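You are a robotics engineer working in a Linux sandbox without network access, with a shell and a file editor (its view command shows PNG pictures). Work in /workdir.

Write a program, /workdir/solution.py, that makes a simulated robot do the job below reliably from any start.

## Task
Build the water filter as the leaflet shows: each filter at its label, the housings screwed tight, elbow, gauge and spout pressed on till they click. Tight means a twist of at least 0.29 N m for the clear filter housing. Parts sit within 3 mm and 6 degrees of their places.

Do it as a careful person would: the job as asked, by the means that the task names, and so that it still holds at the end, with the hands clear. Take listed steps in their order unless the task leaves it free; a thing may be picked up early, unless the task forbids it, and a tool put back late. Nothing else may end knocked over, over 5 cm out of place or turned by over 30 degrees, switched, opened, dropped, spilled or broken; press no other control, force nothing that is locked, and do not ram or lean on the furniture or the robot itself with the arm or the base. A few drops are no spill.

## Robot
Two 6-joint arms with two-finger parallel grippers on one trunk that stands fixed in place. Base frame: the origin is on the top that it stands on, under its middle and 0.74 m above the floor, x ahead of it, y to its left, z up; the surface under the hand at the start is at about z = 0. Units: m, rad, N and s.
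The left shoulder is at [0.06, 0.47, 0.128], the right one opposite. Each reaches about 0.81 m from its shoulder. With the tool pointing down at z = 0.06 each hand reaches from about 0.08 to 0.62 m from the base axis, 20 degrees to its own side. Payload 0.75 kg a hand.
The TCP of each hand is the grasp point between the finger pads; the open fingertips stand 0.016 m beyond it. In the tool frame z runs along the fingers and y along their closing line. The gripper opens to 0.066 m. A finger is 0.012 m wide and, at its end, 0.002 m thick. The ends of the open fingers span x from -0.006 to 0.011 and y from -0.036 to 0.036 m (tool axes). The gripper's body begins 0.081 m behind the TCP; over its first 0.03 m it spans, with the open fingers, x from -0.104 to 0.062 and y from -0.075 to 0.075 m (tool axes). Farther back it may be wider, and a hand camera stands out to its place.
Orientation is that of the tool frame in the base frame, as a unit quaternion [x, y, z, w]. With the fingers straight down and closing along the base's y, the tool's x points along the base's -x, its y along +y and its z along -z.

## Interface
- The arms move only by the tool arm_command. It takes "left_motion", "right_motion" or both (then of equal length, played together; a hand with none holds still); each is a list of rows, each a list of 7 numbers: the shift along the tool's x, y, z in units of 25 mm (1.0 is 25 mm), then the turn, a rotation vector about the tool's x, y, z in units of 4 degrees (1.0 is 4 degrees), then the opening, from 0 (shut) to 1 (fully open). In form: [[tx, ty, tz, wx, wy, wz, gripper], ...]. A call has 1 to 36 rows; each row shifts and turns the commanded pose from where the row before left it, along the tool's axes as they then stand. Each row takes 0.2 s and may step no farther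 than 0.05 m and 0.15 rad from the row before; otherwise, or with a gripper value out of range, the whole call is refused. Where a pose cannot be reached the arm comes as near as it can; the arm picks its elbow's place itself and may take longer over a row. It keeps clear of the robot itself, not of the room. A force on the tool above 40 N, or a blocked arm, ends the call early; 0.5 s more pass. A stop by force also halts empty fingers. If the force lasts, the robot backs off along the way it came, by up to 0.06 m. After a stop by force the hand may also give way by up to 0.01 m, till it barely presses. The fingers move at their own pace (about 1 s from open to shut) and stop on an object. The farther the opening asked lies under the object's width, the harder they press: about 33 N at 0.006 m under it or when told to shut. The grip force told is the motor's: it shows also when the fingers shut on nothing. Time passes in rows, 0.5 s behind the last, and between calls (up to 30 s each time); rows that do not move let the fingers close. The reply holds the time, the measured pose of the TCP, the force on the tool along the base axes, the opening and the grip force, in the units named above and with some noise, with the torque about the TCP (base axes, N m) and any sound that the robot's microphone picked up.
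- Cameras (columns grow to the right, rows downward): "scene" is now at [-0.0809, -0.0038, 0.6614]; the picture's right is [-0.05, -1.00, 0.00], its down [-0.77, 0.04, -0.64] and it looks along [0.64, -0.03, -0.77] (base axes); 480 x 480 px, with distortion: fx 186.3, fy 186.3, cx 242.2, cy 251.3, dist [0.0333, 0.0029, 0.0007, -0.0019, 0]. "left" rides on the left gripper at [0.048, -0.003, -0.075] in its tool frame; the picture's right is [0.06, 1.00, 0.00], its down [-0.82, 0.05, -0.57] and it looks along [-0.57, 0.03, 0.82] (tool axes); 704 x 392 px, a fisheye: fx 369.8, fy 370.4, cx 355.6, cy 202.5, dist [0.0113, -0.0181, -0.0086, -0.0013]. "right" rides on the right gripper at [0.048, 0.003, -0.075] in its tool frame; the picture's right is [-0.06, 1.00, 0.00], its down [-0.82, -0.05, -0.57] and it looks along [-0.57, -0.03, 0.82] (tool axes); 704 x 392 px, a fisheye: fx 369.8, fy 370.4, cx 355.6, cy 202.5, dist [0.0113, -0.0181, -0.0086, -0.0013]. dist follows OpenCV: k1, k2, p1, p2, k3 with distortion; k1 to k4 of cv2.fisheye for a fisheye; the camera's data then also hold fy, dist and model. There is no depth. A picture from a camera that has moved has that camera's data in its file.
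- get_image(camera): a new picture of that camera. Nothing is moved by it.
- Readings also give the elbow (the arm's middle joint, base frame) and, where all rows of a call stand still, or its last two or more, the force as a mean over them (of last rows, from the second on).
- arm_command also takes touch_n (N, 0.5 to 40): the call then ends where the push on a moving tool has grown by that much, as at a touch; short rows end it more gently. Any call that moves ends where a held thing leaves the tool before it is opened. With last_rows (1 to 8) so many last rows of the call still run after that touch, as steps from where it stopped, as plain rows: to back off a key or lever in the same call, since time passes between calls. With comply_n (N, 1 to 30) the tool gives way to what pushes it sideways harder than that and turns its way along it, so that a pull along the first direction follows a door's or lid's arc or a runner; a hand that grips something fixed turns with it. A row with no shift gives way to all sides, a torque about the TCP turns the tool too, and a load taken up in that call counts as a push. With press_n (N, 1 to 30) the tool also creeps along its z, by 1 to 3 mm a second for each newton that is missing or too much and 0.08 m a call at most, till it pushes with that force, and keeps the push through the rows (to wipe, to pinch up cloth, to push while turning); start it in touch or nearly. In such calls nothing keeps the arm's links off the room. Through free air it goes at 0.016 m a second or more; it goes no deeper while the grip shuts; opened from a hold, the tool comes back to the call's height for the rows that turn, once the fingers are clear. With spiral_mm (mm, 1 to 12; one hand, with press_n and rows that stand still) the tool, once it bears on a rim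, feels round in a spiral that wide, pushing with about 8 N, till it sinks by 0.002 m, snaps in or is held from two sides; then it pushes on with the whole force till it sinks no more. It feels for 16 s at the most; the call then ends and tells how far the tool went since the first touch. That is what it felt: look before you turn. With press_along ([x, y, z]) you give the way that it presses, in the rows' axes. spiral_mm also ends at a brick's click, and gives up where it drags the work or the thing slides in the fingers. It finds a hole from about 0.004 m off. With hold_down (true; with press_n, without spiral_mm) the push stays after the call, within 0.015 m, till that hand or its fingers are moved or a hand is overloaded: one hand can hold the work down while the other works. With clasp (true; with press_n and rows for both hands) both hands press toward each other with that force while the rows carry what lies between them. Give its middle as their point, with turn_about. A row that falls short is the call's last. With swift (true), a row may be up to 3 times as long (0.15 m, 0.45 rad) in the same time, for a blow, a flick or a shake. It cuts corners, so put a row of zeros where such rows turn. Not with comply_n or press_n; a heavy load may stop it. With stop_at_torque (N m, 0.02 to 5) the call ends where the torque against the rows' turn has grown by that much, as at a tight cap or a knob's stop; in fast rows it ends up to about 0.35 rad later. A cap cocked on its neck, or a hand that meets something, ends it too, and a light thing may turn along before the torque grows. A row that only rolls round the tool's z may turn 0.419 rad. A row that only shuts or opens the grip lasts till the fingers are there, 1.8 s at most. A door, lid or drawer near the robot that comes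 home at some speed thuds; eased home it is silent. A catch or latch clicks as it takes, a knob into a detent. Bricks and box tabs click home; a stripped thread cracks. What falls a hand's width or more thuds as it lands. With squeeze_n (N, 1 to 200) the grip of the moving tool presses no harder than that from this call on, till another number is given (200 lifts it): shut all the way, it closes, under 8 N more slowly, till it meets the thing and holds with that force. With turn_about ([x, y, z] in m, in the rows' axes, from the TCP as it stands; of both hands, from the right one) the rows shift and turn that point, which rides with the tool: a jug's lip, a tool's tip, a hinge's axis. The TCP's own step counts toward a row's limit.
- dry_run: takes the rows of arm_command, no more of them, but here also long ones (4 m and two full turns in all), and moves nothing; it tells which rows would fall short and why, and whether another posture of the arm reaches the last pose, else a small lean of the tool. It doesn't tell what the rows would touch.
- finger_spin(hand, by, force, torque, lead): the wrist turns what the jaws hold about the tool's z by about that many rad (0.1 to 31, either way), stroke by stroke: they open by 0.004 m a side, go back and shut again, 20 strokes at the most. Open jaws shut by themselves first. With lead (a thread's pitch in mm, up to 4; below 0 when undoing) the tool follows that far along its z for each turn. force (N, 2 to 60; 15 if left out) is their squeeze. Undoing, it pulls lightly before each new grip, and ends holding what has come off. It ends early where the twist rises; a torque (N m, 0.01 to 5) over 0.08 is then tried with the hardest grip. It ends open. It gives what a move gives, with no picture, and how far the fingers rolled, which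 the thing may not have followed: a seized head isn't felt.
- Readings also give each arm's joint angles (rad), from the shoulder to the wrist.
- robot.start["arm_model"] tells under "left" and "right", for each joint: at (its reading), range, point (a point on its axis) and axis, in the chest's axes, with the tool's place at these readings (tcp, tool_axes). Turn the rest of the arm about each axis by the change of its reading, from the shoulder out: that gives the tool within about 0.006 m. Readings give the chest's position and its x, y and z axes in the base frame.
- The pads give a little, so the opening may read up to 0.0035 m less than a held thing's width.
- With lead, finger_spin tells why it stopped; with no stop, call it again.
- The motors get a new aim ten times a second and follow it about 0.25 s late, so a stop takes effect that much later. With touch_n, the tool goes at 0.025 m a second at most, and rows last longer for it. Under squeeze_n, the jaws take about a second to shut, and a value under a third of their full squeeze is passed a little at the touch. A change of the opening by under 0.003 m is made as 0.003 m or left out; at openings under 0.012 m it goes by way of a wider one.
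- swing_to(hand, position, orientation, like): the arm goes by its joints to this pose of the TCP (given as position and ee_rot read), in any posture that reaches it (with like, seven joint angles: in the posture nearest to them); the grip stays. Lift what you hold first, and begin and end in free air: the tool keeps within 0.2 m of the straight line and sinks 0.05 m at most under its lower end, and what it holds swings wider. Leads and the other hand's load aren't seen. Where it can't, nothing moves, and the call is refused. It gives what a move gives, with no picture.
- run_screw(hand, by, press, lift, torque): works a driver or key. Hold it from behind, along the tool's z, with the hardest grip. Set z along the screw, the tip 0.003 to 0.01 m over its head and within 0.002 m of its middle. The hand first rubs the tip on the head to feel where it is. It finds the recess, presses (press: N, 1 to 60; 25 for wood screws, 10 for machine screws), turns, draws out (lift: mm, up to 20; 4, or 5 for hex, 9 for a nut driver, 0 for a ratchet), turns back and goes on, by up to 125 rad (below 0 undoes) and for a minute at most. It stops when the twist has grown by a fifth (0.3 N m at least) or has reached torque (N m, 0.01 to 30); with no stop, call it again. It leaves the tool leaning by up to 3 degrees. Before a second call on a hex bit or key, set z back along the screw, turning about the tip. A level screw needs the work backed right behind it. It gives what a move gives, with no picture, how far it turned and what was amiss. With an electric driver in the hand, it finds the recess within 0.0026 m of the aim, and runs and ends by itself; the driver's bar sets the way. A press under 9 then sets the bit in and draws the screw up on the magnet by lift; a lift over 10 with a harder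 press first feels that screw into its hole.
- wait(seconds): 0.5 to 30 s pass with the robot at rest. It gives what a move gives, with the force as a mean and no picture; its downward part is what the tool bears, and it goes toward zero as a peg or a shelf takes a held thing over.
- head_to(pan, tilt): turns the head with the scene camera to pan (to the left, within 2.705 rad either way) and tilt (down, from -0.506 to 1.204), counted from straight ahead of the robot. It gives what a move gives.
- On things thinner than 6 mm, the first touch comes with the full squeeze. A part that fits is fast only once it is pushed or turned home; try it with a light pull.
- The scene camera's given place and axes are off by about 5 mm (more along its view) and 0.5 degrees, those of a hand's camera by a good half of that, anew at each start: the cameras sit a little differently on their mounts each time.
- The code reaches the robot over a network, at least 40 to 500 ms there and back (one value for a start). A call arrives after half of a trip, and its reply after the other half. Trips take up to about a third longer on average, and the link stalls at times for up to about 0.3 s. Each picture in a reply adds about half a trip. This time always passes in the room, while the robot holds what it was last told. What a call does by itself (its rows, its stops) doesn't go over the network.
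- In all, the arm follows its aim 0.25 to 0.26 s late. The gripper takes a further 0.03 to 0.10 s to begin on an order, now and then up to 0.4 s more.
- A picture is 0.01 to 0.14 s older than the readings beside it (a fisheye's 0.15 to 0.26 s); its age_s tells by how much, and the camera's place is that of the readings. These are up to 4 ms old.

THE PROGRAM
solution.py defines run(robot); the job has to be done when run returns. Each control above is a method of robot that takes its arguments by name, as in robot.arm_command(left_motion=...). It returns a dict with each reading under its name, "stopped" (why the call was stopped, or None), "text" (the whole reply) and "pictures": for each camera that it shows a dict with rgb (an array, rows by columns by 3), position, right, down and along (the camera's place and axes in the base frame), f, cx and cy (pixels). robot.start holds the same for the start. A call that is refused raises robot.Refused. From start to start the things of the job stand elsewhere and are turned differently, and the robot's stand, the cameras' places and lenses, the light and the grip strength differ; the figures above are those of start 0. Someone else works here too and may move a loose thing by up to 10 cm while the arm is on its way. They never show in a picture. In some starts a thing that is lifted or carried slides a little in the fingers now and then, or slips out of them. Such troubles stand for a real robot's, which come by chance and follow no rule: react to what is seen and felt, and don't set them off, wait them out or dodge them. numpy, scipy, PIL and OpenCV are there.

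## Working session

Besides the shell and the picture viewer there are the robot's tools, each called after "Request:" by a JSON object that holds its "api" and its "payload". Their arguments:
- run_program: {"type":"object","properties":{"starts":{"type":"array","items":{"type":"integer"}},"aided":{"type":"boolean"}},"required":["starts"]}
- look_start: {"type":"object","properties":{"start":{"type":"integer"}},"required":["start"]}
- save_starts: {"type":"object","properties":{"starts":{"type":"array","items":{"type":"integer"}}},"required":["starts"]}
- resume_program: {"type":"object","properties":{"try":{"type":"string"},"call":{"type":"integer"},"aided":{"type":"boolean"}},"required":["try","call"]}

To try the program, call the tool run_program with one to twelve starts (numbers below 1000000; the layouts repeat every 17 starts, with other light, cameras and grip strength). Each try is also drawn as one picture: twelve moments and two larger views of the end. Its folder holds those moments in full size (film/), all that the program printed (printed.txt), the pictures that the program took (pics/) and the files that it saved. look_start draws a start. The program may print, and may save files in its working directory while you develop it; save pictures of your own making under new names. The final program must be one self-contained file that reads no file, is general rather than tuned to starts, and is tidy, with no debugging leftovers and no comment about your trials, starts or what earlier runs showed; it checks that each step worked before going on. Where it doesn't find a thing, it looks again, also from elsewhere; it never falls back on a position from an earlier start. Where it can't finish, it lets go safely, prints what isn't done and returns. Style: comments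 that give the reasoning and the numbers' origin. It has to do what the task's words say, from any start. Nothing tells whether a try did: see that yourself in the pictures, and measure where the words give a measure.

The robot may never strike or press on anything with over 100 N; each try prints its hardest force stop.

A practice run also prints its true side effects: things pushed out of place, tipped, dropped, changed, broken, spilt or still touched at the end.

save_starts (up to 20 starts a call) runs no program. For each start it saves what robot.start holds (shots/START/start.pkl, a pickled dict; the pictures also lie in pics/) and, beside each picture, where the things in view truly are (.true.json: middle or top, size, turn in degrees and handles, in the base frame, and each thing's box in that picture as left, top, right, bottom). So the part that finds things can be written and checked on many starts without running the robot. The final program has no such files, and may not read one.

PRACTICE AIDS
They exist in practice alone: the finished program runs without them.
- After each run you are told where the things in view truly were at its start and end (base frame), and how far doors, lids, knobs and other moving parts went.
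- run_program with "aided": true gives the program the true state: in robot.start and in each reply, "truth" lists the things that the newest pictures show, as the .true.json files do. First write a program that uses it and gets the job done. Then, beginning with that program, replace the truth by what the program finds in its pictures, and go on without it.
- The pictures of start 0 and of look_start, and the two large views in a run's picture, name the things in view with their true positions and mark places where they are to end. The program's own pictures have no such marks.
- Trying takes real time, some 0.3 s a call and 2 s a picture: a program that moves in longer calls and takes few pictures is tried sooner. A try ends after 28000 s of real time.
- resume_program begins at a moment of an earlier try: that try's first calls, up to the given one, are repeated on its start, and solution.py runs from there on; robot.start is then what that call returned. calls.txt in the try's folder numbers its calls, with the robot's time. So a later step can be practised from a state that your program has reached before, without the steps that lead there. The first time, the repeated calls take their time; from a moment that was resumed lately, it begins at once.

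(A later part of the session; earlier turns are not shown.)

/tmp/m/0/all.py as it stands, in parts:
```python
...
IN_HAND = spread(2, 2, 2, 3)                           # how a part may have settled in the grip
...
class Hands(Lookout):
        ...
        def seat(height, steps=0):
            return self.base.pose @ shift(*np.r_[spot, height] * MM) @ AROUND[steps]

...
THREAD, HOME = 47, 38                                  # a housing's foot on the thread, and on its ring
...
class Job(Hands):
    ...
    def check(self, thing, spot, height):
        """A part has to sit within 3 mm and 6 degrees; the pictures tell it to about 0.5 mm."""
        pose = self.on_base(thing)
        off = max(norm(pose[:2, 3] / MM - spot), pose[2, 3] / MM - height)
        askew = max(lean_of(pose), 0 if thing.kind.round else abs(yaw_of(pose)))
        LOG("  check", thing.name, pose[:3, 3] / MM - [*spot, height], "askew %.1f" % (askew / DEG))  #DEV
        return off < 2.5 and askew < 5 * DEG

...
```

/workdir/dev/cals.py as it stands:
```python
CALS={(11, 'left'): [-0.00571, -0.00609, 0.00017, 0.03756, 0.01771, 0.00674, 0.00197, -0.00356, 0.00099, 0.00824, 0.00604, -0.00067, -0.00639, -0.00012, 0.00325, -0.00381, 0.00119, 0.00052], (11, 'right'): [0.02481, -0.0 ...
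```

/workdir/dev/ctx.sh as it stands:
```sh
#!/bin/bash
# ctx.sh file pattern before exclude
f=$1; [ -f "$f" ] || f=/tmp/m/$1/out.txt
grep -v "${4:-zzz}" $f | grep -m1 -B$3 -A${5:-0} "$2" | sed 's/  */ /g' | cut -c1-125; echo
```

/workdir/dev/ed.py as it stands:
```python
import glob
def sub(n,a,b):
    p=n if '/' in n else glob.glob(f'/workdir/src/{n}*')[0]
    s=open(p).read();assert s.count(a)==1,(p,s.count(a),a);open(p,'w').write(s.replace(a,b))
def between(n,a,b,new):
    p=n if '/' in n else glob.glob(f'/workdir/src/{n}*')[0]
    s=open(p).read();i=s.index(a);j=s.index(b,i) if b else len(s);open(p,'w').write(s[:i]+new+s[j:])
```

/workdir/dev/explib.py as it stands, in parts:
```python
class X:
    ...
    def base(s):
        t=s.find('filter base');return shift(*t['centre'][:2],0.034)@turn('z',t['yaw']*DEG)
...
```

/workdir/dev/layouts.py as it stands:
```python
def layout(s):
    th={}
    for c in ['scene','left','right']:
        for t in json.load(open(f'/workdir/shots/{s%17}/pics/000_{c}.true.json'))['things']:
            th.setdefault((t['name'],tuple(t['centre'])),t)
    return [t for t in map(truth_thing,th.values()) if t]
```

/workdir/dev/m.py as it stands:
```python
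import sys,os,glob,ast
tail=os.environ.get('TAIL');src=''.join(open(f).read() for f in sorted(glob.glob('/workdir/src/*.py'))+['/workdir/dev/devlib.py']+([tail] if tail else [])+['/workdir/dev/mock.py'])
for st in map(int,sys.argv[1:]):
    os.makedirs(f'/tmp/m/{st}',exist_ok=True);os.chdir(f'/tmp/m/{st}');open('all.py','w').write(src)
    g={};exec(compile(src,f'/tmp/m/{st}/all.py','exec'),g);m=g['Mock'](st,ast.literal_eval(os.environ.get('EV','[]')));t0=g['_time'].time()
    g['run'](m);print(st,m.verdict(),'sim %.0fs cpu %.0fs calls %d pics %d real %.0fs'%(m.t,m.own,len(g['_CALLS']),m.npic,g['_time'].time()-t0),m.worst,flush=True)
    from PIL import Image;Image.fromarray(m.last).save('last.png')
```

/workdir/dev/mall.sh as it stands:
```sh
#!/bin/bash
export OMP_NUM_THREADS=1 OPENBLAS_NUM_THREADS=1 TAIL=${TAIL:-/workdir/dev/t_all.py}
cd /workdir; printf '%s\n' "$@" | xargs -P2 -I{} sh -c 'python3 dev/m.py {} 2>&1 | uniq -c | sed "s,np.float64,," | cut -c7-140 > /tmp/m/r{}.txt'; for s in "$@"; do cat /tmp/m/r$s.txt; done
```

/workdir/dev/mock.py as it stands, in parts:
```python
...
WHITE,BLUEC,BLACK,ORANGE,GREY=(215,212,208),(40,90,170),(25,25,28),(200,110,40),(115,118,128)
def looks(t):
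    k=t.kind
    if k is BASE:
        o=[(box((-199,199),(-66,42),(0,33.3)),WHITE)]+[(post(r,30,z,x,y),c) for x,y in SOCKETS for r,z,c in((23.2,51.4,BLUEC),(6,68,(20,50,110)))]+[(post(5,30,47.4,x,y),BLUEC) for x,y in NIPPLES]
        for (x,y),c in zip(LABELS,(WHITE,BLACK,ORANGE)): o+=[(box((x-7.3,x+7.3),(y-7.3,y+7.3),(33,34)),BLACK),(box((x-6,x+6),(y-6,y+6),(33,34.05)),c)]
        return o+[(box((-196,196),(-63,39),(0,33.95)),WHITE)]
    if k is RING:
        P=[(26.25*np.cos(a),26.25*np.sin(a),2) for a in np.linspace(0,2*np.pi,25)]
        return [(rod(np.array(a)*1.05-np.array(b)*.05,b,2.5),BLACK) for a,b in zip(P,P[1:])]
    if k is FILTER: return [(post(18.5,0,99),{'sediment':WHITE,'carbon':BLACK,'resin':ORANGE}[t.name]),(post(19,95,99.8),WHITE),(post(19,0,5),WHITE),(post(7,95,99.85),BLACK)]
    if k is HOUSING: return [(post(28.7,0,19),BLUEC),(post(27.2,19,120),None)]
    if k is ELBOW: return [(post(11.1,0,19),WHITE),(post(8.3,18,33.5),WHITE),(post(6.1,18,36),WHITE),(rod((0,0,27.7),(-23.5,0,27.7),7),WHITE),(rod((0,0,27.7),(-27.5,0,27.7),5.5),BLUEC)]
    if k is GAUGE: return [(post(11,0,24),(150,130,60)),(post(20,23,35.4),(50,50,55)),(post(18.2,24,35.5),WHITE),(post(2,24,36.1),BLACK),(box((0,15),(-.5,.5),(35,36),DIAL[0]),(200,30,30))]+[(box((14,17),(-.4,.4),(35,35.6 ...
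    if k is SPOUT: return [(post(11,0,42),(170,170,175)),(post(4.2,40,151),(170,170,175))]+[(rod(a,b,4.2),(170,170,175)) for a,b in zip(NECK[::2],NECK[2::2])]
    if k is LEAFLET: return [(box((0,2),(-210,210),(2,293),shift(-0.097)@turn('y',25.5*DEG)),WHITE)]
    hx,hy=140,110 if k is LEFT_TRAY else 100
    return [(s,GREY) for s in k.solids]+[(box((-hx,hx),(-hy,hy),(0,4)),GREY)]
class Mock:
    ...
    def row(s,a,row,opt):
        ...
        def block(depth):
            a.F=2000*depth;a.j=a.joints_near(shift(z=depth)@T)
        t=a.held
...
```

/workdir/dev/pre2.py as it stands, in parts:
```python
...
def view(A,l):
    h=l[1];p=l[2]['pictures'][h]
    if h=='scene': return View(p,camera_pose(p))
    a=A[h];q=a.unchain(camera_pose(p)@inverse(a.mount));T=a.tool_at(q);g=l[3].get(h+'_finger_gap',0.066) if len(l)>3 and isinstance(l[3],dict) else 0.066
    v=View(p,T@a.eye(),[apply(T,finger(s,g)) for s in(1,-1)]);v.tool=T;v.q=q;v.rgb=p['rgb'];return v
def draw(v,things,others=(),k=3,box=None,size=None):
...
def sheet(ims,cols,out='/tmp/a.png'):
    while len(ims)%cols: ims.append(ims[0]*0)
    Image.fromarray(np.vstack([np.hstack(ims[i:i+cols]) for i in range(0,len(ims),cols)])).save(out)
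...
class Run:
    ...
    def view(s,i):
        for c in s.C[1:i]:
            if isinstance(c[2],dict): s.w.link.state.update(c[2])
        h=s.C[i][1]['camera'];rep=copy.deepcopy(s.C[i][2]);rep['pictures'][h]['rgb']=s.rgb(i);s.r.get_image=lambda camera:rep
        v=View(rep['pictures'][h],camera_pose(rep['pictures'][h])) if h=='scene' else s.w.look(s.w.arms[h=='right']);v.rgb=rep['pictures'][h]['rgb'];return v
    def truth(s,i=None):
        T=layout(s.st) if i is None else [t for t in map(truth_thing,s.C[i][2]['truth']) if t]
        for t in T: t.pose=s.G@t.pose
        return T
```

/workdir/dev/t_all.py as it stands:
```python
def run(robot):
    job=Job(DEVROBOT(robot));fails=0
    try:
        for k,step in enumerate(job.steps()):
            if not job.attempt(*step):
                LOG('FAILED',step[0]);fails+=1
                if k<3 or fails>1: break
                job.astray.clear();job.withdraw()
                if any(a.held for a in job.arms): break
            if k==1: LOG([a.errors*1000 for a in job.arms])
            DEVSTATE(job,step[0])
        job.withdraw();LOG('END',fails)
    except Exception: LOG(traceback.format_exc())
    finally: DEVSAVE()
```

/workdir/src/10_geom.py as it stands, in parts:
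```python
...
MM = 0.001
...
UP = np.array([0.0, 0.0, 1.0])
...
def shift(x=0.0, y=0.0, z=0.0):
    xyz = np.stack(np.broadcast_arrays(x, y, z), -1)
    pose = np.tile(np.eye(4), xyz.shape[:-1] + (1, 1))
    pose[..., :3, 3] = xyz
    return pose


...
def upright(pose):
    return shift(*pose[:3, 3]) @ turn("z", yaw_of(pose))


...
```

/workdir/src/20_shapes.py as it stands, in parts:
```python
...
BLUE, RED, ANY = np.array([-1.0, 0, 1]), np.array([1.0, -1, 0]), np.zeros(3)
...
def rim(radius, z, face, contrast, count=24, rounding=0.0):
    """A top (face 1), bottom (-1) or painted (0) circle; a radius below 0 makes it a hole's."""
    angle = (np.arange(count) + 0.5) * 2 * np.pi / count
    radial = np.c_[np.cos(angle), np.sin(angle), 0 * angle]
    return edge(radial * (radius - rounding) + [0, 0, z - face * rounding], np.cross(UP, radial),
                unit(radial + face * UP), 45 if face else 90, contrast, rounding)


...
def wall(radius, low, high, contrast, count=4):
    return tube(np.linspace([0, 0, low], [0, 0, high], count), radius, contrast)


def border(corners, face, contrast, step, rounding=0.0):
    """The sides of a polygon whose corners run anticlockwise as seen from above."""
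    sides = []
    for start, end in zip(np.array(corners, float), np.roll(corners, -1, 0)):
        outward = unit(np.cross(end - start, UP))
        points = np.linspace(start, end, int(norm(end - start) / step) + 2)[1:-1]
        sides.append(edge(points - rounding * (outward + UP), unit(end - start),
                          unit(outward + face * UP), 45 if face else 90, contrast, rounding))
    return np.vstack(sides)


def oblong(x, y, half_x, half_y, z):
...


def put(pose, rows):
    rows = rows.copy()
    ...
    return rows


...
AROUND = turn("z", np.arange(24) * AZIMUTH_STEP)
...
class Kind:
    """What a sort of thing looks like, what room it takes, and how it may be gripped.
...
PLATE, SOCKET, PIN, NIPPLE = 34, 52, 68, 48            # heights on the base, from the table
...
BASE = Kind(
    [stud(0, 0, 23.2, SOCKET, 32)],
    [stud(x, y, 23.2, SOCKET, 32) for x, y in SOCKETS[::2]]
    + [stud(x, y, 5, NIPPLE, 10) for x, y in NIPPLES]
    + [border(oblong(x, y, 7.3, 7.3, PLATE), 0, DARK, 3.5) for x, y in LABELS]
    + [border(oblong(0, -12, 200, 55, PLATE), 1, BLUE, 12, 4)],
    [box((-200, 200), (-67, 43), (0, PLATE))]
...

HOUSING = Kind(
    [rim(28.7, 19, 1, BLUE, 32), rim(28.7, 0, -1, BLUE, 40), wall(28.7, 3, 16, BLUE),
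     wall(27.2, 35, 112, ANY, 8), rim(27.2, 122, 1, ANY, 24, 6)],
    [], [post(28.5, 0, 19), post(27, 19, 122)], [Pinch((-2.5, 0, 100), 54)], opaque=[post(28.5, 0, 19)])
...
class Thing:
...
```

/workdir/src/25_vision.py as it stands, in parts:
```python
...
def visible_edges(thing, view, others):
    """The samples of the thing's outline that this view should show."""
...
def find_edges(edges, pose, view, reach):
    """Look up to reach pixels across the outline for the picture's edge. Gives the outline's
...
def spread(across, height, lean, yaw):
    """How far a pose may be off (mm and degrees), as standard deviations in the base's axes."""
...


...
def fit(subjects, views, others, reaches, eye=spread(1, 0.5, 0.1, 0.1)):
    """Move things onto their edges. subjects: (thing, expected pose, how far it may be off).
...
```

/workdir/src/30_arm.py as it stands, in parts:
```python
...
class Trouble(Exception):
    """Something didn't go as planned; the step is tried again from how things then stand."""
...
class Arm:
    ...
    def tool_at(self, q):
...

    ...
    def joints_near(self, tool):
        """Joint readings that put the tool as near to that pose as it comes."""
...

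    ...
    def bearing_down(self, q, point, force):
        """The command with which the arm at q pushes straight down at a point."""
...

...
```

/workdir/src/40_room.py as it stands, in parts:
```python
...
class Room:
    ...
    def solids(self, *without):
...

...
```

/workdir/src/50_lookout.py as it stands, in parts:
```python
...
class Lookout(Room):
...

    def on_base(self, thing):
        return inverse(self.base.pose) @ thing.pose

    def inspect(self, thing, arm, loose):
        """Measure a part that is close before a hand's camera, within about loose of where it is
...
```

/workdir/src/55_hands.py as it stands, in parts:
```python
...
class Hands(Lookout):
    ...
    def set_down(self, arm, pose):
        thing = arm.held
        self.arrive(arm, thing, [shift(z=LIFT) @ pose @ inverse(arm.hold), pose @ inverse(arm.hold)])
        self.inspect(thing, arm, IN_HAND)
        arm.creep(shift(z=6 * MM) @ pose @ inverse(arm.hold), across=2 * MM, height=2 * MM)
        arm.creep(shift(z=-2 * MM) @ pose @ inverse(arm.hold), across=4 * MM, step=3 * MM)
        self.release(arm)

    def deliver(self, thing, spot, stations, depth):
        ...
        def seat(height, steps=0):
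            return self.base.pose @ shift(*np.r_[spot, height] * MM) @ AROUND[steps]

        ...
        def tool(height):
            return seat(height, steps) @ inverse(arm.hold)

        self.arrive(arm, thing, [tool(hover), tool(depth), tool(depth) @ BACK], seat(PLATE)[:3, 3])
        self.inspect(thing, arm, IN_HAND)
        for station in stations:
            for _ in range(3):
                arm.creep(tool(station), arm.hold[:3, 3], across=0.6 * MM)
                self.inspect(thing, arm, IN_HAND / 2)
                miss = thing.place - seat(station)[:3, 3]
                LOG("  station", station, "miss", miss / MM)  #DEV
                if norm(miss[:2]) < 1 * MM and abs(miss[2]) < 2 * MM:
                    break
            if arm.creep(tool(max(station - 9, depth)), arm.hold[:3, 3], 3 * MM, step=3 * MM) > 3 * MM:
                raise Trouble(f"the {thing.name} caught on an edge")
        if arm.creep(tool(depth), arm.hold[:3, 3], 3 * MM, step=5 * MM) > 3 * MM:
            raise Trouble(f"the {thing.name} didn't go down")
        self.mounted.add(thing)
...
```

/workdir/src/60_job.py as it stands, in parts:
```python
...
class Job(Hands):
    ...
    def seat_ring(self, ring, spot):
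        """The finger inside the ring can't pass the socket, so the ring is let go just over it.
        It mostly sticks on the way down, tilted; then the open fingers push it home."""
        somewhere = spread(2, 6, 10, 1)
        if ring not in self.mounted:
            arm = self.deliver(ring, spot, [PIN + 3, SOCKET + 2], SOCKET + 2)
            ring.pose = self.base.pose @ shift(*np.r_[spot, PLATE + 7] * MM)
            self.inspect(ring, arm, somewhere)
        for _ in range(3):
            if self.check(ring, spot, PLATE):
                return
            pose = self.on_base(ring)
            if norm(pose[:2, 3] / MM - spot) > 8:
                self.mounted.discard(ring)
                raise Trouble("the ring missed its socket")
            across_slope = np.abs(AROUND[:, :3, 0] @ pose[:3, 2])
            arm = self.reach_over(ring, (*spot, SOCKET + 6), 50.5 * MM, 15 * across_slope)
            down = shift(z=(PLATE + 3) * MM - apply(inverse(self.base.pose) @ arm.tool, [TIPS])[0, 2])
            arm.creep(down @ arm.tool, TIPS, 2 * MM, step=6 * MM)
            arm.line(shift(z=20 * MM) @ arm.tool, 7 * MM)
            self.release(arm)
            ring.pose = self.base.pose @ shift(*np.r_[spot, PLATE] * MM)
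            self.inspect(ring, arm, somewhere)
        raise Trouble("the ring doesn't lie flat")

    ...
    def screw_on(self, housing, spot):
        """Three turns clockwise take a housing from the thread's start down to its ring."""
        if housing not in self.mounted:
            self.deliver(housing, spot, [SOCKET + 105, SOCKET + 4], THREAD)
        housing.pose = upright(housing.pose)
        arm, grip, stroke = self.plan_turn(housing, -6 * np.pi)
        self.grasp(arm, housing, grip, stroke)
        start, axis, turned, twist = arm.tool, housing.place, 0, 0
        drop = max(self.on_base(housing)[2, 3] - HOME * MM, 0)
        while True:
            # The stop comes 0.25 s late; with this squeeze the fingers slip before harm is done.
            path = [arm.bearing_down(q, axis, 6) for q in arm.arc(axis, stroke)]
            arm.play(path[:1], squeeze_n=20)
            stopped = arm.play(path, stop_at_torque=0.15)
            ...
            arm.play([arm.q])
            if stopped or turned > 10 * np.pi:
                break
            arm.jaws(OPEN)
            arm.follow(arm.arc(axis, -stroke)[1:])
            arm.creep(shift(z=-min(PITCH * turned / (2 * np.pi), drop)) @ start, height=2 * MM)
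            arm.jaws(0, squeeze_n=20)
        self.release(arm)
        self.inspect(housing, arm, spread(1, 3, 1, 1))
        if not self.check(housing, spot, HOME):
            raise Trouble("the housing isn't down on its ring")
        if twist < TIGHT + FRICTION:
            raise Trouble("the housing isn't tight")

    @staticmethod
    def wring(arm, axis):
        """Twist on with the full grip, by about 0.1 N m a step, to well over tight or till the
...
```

```bash
cd /workdir && export OMP_NUM_THREADS=1 && python3 - <<'EOF'
exec(open('/workdir/dev/pre2.py').read())
ims=[]
BASE.edges=np.vstack([BASE.edges,border(oblong(0,-12,200,55,0),-1,BLUE,12)])
for st,k in((3,4),(9,4),(12,3)):
    R=Run('018',st);T=R.truth();b=[u for u in T if u.kind is BASE][0];v=R.view(R.pics[k])
    fit([(b,b.pose,spread(3,3,1,1))],[v],T,(6,4,3))
    ims.append(draw(v,[b],T,k=1.0,box=(0,0,704,392)))
R=Run('018',0);T=R.truth();b=[u for u in T if u.kind is BASE][0];v=R.view(R.pics[10]);ims.append(draw(v,[b],T,k=1.0,box=(0,0,704,392)))
sheet(ims,2)
EOF
grep -B32 -m1 "CLOSE" /tmp/m/16/out.txt | grep "plan\|stroke\|creep" | cut -c1-120
```

```text
[413 642s]     creep [-0.7 -0.8 -0.3] sup 3.9 bend 1.10 [12.2  4.8]
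[413 642s]     creep [-0.7 -0.8 -0.3] sup 3.9 bend 1.10 [12.2  4.8]
[416 646s]  plan turn housing right grip 0 20 stroke -315 of -1080 [7.9 3.5]
[422 656s]     creep [0.6 0.5 0.8] sup 1.0 bend 0.39 [-14.1   5. ]
[425 663s]   stroke 5.5 [ 0.1  0.2 -2.6] [ 0.  0. 40.] [0. 0. 5.]
[428 669s]     creep [-0.1 -0.2  0.3] sup 1.0 bend 0.22 [ 3.6 -5. ]
[431 675s]   stroke 11.0 [-1.3 -1.9 -4.8] [ 0.   0.  17.2] [0. 0. 5.]
[435 688s]     creep [-3.6 -1.6  3. ] sup 1.0 bend 0.27 [14.5 -5. ]
[436 690s]     creep [ 0.3  0.1 -2.4] sup 1.0 bend 0.42 [-14.3   5. ]
[437 691s]     creep [-0.   0.3 -0.4] sup 1.0 bend 0.42 [-14.2  -2. ]
[440 697s]   stroke 16.5 [-0.2  0.1 -8.2] [ 0.   0.  38.4] [0. 0. 5.]
[443 703s]     creep [-0.4 -0.3 -0.3] sup 1.0 bend 0.28 [-2.6  5. ]
[446 709s]   stroke 22.0 [ -2.7  -3.8 -10.1] [ 0.   0.  40.3] [ 0.  0. 45.]
```

View /tmp/a.png

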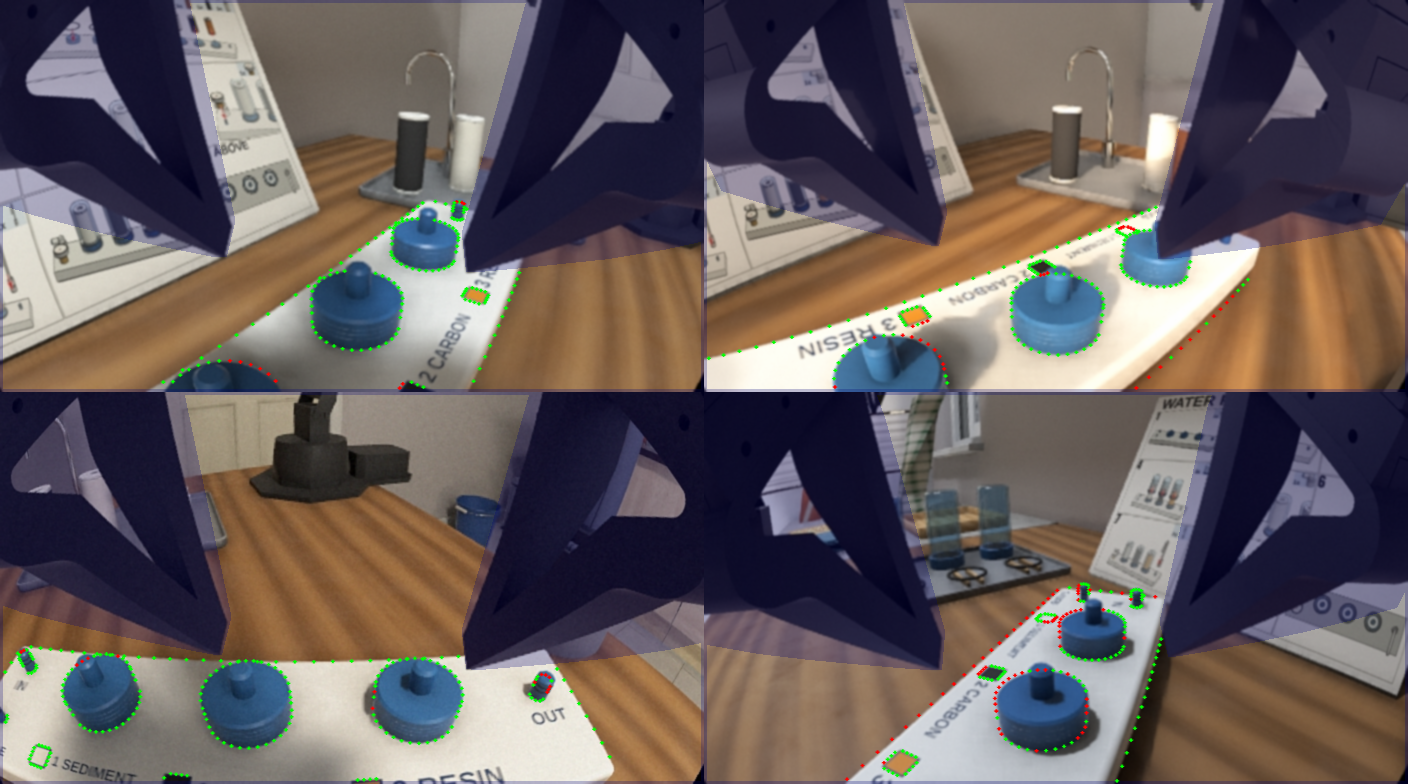

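```bash
cd /workdir && export OMP_NUM_THREADS=1 && python3 - <<'EOF'
exec(open('dev/ed.py').read())
sub('20','points - rounding * (outward + UP)','points - rounding * (outward + face * UP)')
exec(open('/workdir/dev/pre2.py').read())
V=[]
for st in(0,1,3,4,7,9,10,12):
  R=Run('018',st);T=R.truth()
  for k in(2,3,4,8,9,10):
    b=copy.copy([u for u in T if u.kind is BASE][0]);v=R.view(R.pics[k+1]);fit([(b,b.pose,spread(3,3,1,1))],[v],[],(8,6,4,3));V.append((b,v))
for r in(1,4):
 for z in(0,1,2,3,4,5,6):
  K=Kind([],[border(oblong(0,-12,200,55,z),-1,BLUE,12,r)],BASE.solids[1:]);O=[]
  for b,v in V:
    t=Thing('b',K,b.pose);e=visible_edges(t,v,[])
    if len(e): P,N,sc,off,ok=find_edges(e,t.pose,v,5);O+=list(np.where(ok,off,9))
  O=np.array(O);print(r,z,len(O),'%.2f med %.2f'%((abs(O)<1.2).mean(),np.median(O[abs(O)<4])))
EOF
```

```text
1 0 401 0.28 med -1.43
1 1 405 0.29 med -1.35
1 2 405 0.23 med -1.46
1 3 410 0.20 med -2.10
1 4 412 0.24 med -2.58
1 5 417 0.26 med -2.23
1 6 420 0.29 med -1.76
4 0 406 0.26 med -1.44
4 1 409 0.23 med -2.40
4 2 413 0.26 med -2.48
4 3 418 0.27 med -2.09
4 4 419 0.35 med -1.61
4 5 423 0.57 med -1.04
4 6 427 0.91 med -0.60
```

```bash
cd /workdir && export OMP_NUM_THREADS=1 && python3 - <<'EOF'
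exec(open('/workdir/dev/pre2.py').read())
V=[]
for st in(0,1,3,4,7,9,10,12):
  R=Run('018',st);T=R.truth()
  for k in(2,3,4,8,9,10):
    b=copy.copy([u for u in T if u.kind is BASE][0]);v=R.view(R.pics[k+1]);fit([(b,b.pose,spread(3,3,1,1))],[v],[],(8,6,4,3));V.append((b,v))
for r in(3,4,6):
 for z in(6,7,8,9):
  K=Kind([],[border(oblong(0,-12,200,55,z),-1,BLUE,12,r)],BASE.solids[1:]);O=[]
  for b,v in V:
    t=Thing('b',K,b.pose);e=visible_edges(t,v,[])
    if len(e): P,N,sc,off,ok=find_edges(e,t.pose,v,5);O+=list(np.where(ok,off,9))
  O=np.array(O);print(r,z,'%.2f med %.2f'%((abs(O)<0.6).mean(),np.median(O[abs(O)<4])),end=' | ')
EOF
```

```text
3 6 0.28 med -0.93 | 3 7 0.54 med -0.50 | 3 8 0.89 med -0.02 | 3 9 0.65 med 0.43 | 4 6 0.47 med -0.60 | 4 7 0.87 med -0.12 | 4 8 0.73 med 0.35 | 4 9 0.33 med 0.86 | 6 6 0.86 med 0.14 | 6 7 0.46 med 0.62 | 6 8 0.19 med 1.15 | 6 9 0.12 med 1.68 | 
```

```bash
cd /workdir && grep -n "press_n\|stop_at\|finger_spin" dev/e[3-6].py | cut -c1-260; DBG=1 dev/mall.sh 16;  grep -A48 "plan turn housing right" /tmp/m/16/out.txt | grep "plan\|stroke\|creep\|cmd" | cut -c1-120 | head -20
```

```text
dev/e4.py:24:            r=x.link.call('finger_spin',hand='left',by=2.0,force=30,lead=3,torque=0.35);x.st(L,'spun');x.snap('right');x.tell(n,S);x.tell('base',S);LOG(L.q)
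dev/e5.py:12:            r=x.link.call('finger_spin',hand='left',by=8.0,force=30,lead=3,torque=0.35);brief('spun')
dev/e5.py:13:            r=x.link.call('finger_spin',hand='left',by=8.0,force=30,lead=3,torque=0.35);brief('spun')
1 gauge: the base isn't where it was
2 spout: no clear way for the right arm
1 16 OK sim 967s cpu 36s calls 637 pics 155 real 60s ((-0.0022), 'housing')
[432 652s]  plan turn housing right grip 0 20 stroke -315 of -1080 [7.8 3.6]
[432 652s]         cmd [-8.5  6. ]
[433 654s]         cmd [9.6 6.5]
[436 659s]         cmd [16.7  2. ]
[437 661s]         cmd [-13.9   6.5]
[438 662s]     creep [-0.3 -0.6 -4.4] sup 1.0 bend 0.34 [-14.   5.]
[438 662s]         cmd [-16.7   6.5]
[439 664s]     creep [ 0.  -0.3 -1.7] sup 1.0 bend 0.35 [-14.3   5. ]
[439 664s]         cmd [-16.7   2. ]
[440 664s]     creep [-0.  -0.3  1.2] sup 1.0 bend 0.35 [-11.8  -3.9]
[440 664s]         cmd [-15.8  -0.4]
[441 666s]         cmd [ 8.6 34.5]
[442 667s]         cmd [-64.2 166.1]
[443 671s]   stroke 5.5 [-0.4 -1.3 -2.4] [ 0.   0.  41.1] [0. 0. 5.]
[443 671s]         cmd [-10.2  17.2]
[444 672s]         cmd [-2.5  1.4]
[445 673s]         cmd [-3.6 -1.3]
[446 678s]     creep [-0.9 -2.  -1.1] sup 1.0 bend 0.21 [ 0.3 -5. ]
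[446 678s]         cmd [-16.7   6.5]
[447 679s]     creep [-0.  -0.8  0. ] sup 1.0 bend 0.37 [-14.4   5. ]
```

```bash
cd /workdir && python3 - <<'EOF'
exec(open('dev/ed.py').read())
sub('20','''    + [border(oblong(0, -12, 200, 55, PLATE), 1, BLUE, 12, 4)],''','''    + [border(oblong(0, -12, 200, 55, z), face, BLUE, 9, 4) for z, face in ((PLATE, 1), (7.3, -1))],''')
sub('/workdir/dev/mock.py','(0,33.3)),WHITE)','(8,33.3)),WHITE)')
sub('/workdir/dev/mock.py','(0,33.95))','(7.4,33.95))')
sub('20','''HOUSING = Kind(
    [rim(28.7, 19, 1, BLUE, 32), rim(28.7, 0, -1, BLUE, 40), wall(28.7, 3, 16, BLUE),
     wall(''','''COLLAR = np.vstack([rim(28.7, 19, 1, BLUE, 32), wall(28.7, 3, 16, BLUE)])
HOUSING = Kind(
    [COLLAR, rim(28.7, 0, -1, BLUE, 40), wall(''')
sub('60','''        housing.pose = upright(housing.pose)
''','''        housing.pose = self.seat(spot, np.clip(self.on_base(housing)[2, 3] / MM, HOME, THREAD))
''')
sub('60','''        self.inspect(housing, arm, spread(1, 3, 1, 1))
''','''        housing.pose = self.seat(spot, HOME)
        self.inspect(housing, arm, spread(1, 3, 1, 1))
''')
sub('60','''            raise Trouble("the housing isn't tight")
''','''            raise Trouble("the housing isn't tight")
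        self.base.kind.edges = np.vstack([self.base.kind.edges,          # in place of the socket that it hides
                                          put(shift(*np.r_[spot, HOME] * MM), COLLAR)])
''')
sub('60','self.base.pose @ shift(*np.r_[spot, PLATE + 7] * MM)','self.seat(spot, PLATE + 7)')
sub('60','self.base.pose @ shift(*np.r_[spot, PLATE] * MM)','self.seat(spot, PLATE)')
sub('55','return self.base.pose @ shift(*np.r_[spot, height] * MM) @ AROUND[steps]','return self.seat(spot, height) @ AROUND[steps]')
sub('50','''    def on_base(self''','''    def seat(self, spot, height):
        return self.base.pose @ shift(*np.r_[spot, height] * MM)

    def on_base(self''')
sub('60','''        self.inspect(thing, arm, IN_HAND)
        if not self.check(thing, spot, SOCKET):''','''        self.inspect(thing, arm, IN_HAND / 2)
        if not self.check(thing, spot, SOCKET):''')
sub('/workdir/dev/mock.py','a.F=2000*depth;a.j=a.joints_near(shift(z=depth)@T)','''a.F=2000*depth;d=a.bearing_down(a.j,T[:3,3],1)-a.bearing_down(a.j,T[:3,3],0)
            a.j=a.j-d*depth/(T-a.tool_at(a.j+d))[2,3]''')
EOF
dev/mall.sh $(seq 0 16) | sed 's/calls.*real//'; for s in $(grep -l "no clear" /tmp/m/*/out.txt | head -4); do dev/ctx.sh $s "no clear" 4 "creep\|regis\|MOCK g"; done
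```

```text
5 housing 3: no clear way for the left arm
1 0 BAD ['housing'] sim 961s cpu 39s  66s ((0.0017), 'base')
1 1 OK sim 972s cpu 36s  63s ((0.0025), 'base')
1 2 OK sim 968s cpu 38s  65s ((0.003), 'base')
1 3 OK sim 990s cpu 40s  67s ((0.0025), 'base')
1 4 BAD ['elbow'] sim 958s cpu 35s  59s ((0.0026), 'base')
5 gauge: no clear way for the left arm
1 5 BAD ['gauge'] sim 960s cpu 40s  64s ((0.0028), 'base')
1 filter 1: the filter doesn't sit on its pin
1 6 OK sim 1043s cpu 39s  65s ((0.0024), 'base')
5 spout: the spout has clicked, but doesn't look straight
1 7 BAD ['spout'] sim 1026s cpu 39s  69s ((0.0028), 'base')
5 gauge: no clear way for the left arm
1 8 BAD ['gauge'] sim 948s cpu 37s  60s ((0.0019), 'housing')
1 9 OK sim 919s cpu 33s  55s ((0.0021), 'base')
5 spout: no clear way for the right arm
2 withdrawing: no clear way for the right arm
1 10 BAD ['spout'] sim 873s cpu 39s  62s ((-0.0079), 'furniture')
5 gauge: no clear way for the left arm
1 11 BAD ['gauge'] sim 998s cpu 42s  66s ((0.0025), 'base')
1 12 OK sim 962s cpu 34s  58s ((0.003), 'base')
1 13 OK sim 996s cpu 38s  63s ((0.002), 'base')
1 14 OK sim 980s cpu 36s  61s ((0.0028), 'base')
1 15 OK sim 1015s cpu 35s  61s ((0.0032), 'base')
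4 spout: no clear way for the right arm
1 16 OK sim 997s cpu 40s  63s ((0.0023), 'base')
[405 607s] gripped gap 54.0 33 [0 0 1]
[406 609s] face right [40. 32. 1.2] cost 11.8
[407 612s] no route left [25.7 40. 14.8] 0.6 from [-0.7 0.2 1.8 0.2 1.9 -2.8] to [-1.4 0.5 0.8 0.4 1.1 -0.5] ends [25.7 14.8]
[408 615s] no route left [25.7 40. 14.8] 0.6 from [-0.7 0.2 1.8 0.2 1.9 -2.8] to [-1.4 0.5 0.8 0.4 1.1 -0.5] ends [25.7 14.8]
[408 615s] TROUBLE no clear way for the left arm

[582 862s] no route right [-10.8 -10.8 40. ] 0.2 from [ 1.6 0.5 1.7 -1.6 0.6 2. ] to [ 1.2 0.2 1.4 0.3 1.2 -0.6] ends [-10.8 
[582 862s] no route right [-10.8 -10.8 40. ] 0.2 from [ 1.6 0.5 1.7 -1.6 0.6 2. ] to [ 1.3 0.4 0.9 0. 1.6 -0.1] ends [-10.8 4
[582 862s] face right NONE
[582 862s] no route right [-10.8 -10.8 40. ] 0.1 from [ 1.6 0.5 1.7 -1.6 0.6 2. ] to [ 0. -0.4 1.7 0. 1.8 0. ] ends [-10.8 40
[582 862s] TROUBLE no clear way for the right arm

[553 856s] gripped gap 38.5 33 [0 0 1]
[554 857s] face right [100. 32. 1.6] cost 9.0
[555 862s] no route left [12.5 10.6 14. ] 0.3 from [-1.5 0.3 1.7 0. 1.1 0.3] to [-1.3 -0. 2. 0. 1.1 1.9] ends [19. 14.]
[556 866s] no route left [12.5 10.6 14. ] 0.3 from [-1.5 0.3 1.7 0. 1.1 0.3] to [-1.3 -0. 2. 0. 1.1 1.9] ends [19. 14.]
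[556 866s] TROUBLE no clear way for the left arm

[576 883s] STEP spout 0
[576 883s] plan spout right grip 0 -14 turn 0 [inf 1.5]
[576 883s] no route right [12.2 20.1 0.5] 0.4 from [ 1.5 0.8 0.7 -0. 1.6 0.9] to [ 0.6 0.8 1. -0.6 2.1 2.4] ends [12.2 19.6]
[577 891s] no route right [12.2 20.1 0.5] 0.4 from [ 1.5 0.8 0.7 -0. 1.6 0.9] to [ 0.6 0.8 1. -0.6 2.1 2.4] ends [12.2 19.6]
[577 891s] TROUBLE no clear way for the right arm
```

```bash
cd /workdir && wc -l src/*.py && cat build.sh && cat dev/t_all.py && cat dev/mall.sh && cat dev/ed.py && ls dev runs | head -100
```

```text
   89 src/10_geom.py
  271 src/20_shapes.py
  238 src/25_vision.py
  293 src/30_arm.py
  145 src/40_room.py
  297 src/50_lookout.py
  241 src/55_hands.py
  203 src/60_job.py
 1777 total
#!/bin/bash
# build.sh dev [tail.py] | final
cd /workdir
if [ "$1" = final ]; then cat src/*.py | grep -v '#DEV' > ${2:-solution.py}
else cat src/*.py dev/devlib.py $2 > ${3:-solution.py}; fi
def run(robot):
    job=Job(DEVROBOT(robot));fails=0
    try:
        for k,step in enumerate(job.steps()):
            if not job.attempt(*step):
                LOG('FAILED',step[0]);fails+=1
                if k<3 or fails>1: break
                job.astray.clear();job.withdraw()
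                if any(a.held for a in job.arms): break
            if k==1: LOG([a.errors*1000 for a in job.arms])
            DEVSTATE(job,step[0])
        job.withdraw();LOG('END',fails)
    except Exception: LOG(traceback.format_exc())
    finally: DEVSAVE()
#!/bin/bash
export OMP_NUM_THREADS=1 OPENBLAS_NUM_THREADS=1 TAIL=${TAIL:-/workdir/dev/t_all.py}
cd /workdir; printf '%s\n' "$@" | xargs -P2 -I{} sh -c 'python3 dev/m.py {} 2>&1 | uniq -c | sed "s,np.float64,," | cut -c7-140 > /tmp/m/r{}.txt'; for s in "$@"; do cat /tmp/m/r$s.txt; done
import glob
def sub(n,a,b):
    p=n if '/' in n else glob.glob(f'/workdir/src/{n}*')[0]
    s=open(p).read();assert s.count(a)==1,(p,s.count(a),a);open(p,'w').write(s.replace(a,b))
def between(n,a,b,new):
    p=n if '/' in n else glob.glob(f'/workdir/src/{n}*')[0]
    s=open(p).read();i=s.index(a);j=s.index(b,i) if b else len(s);open(p,'w').write(s[:i]+new+s[j:])
dev:
a1.py
a2.py
a3.py
a4.py
a5.py
a6.py
b1.py
b2.py
b3.py
c1.py
c2.py
c3.py
c4.py
c5.py
c6.py
c7.py
cal.pkl
cals.py
crop.py
ctx.sh
devlib.py
dims.py
e1.py
e2.py
e3.py
e4.py
e5.py
e6.py
e7.py
e8.py
e9.py
ed.py
explib.py
f1.py
fit0.py
fit1.py
kin.py
layouts.py
lib0.py
m.py
mall.sh
mock.py
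mont.py
out.sh
p1.py
pre.py
pre2.py
res0.pkl
res1.pkl
s1.py
t_all.py
t_survey.py
vis0.py

runs:
002_start13
003_start13
004_start13
005_start11
005_start15
005_start6
006_start11
007_start11
008_start11
009_start11
010_start11
011_start11
012_start11
013_start11
014_start11
015_start11
016_start11
017_start11
017_start15
017_start6
018_start0
018_start1
018_start10
018_start12
018_start14
018_start2
018_start3
018_start4
018_start5
018_start7
018_start8
018_start9
```

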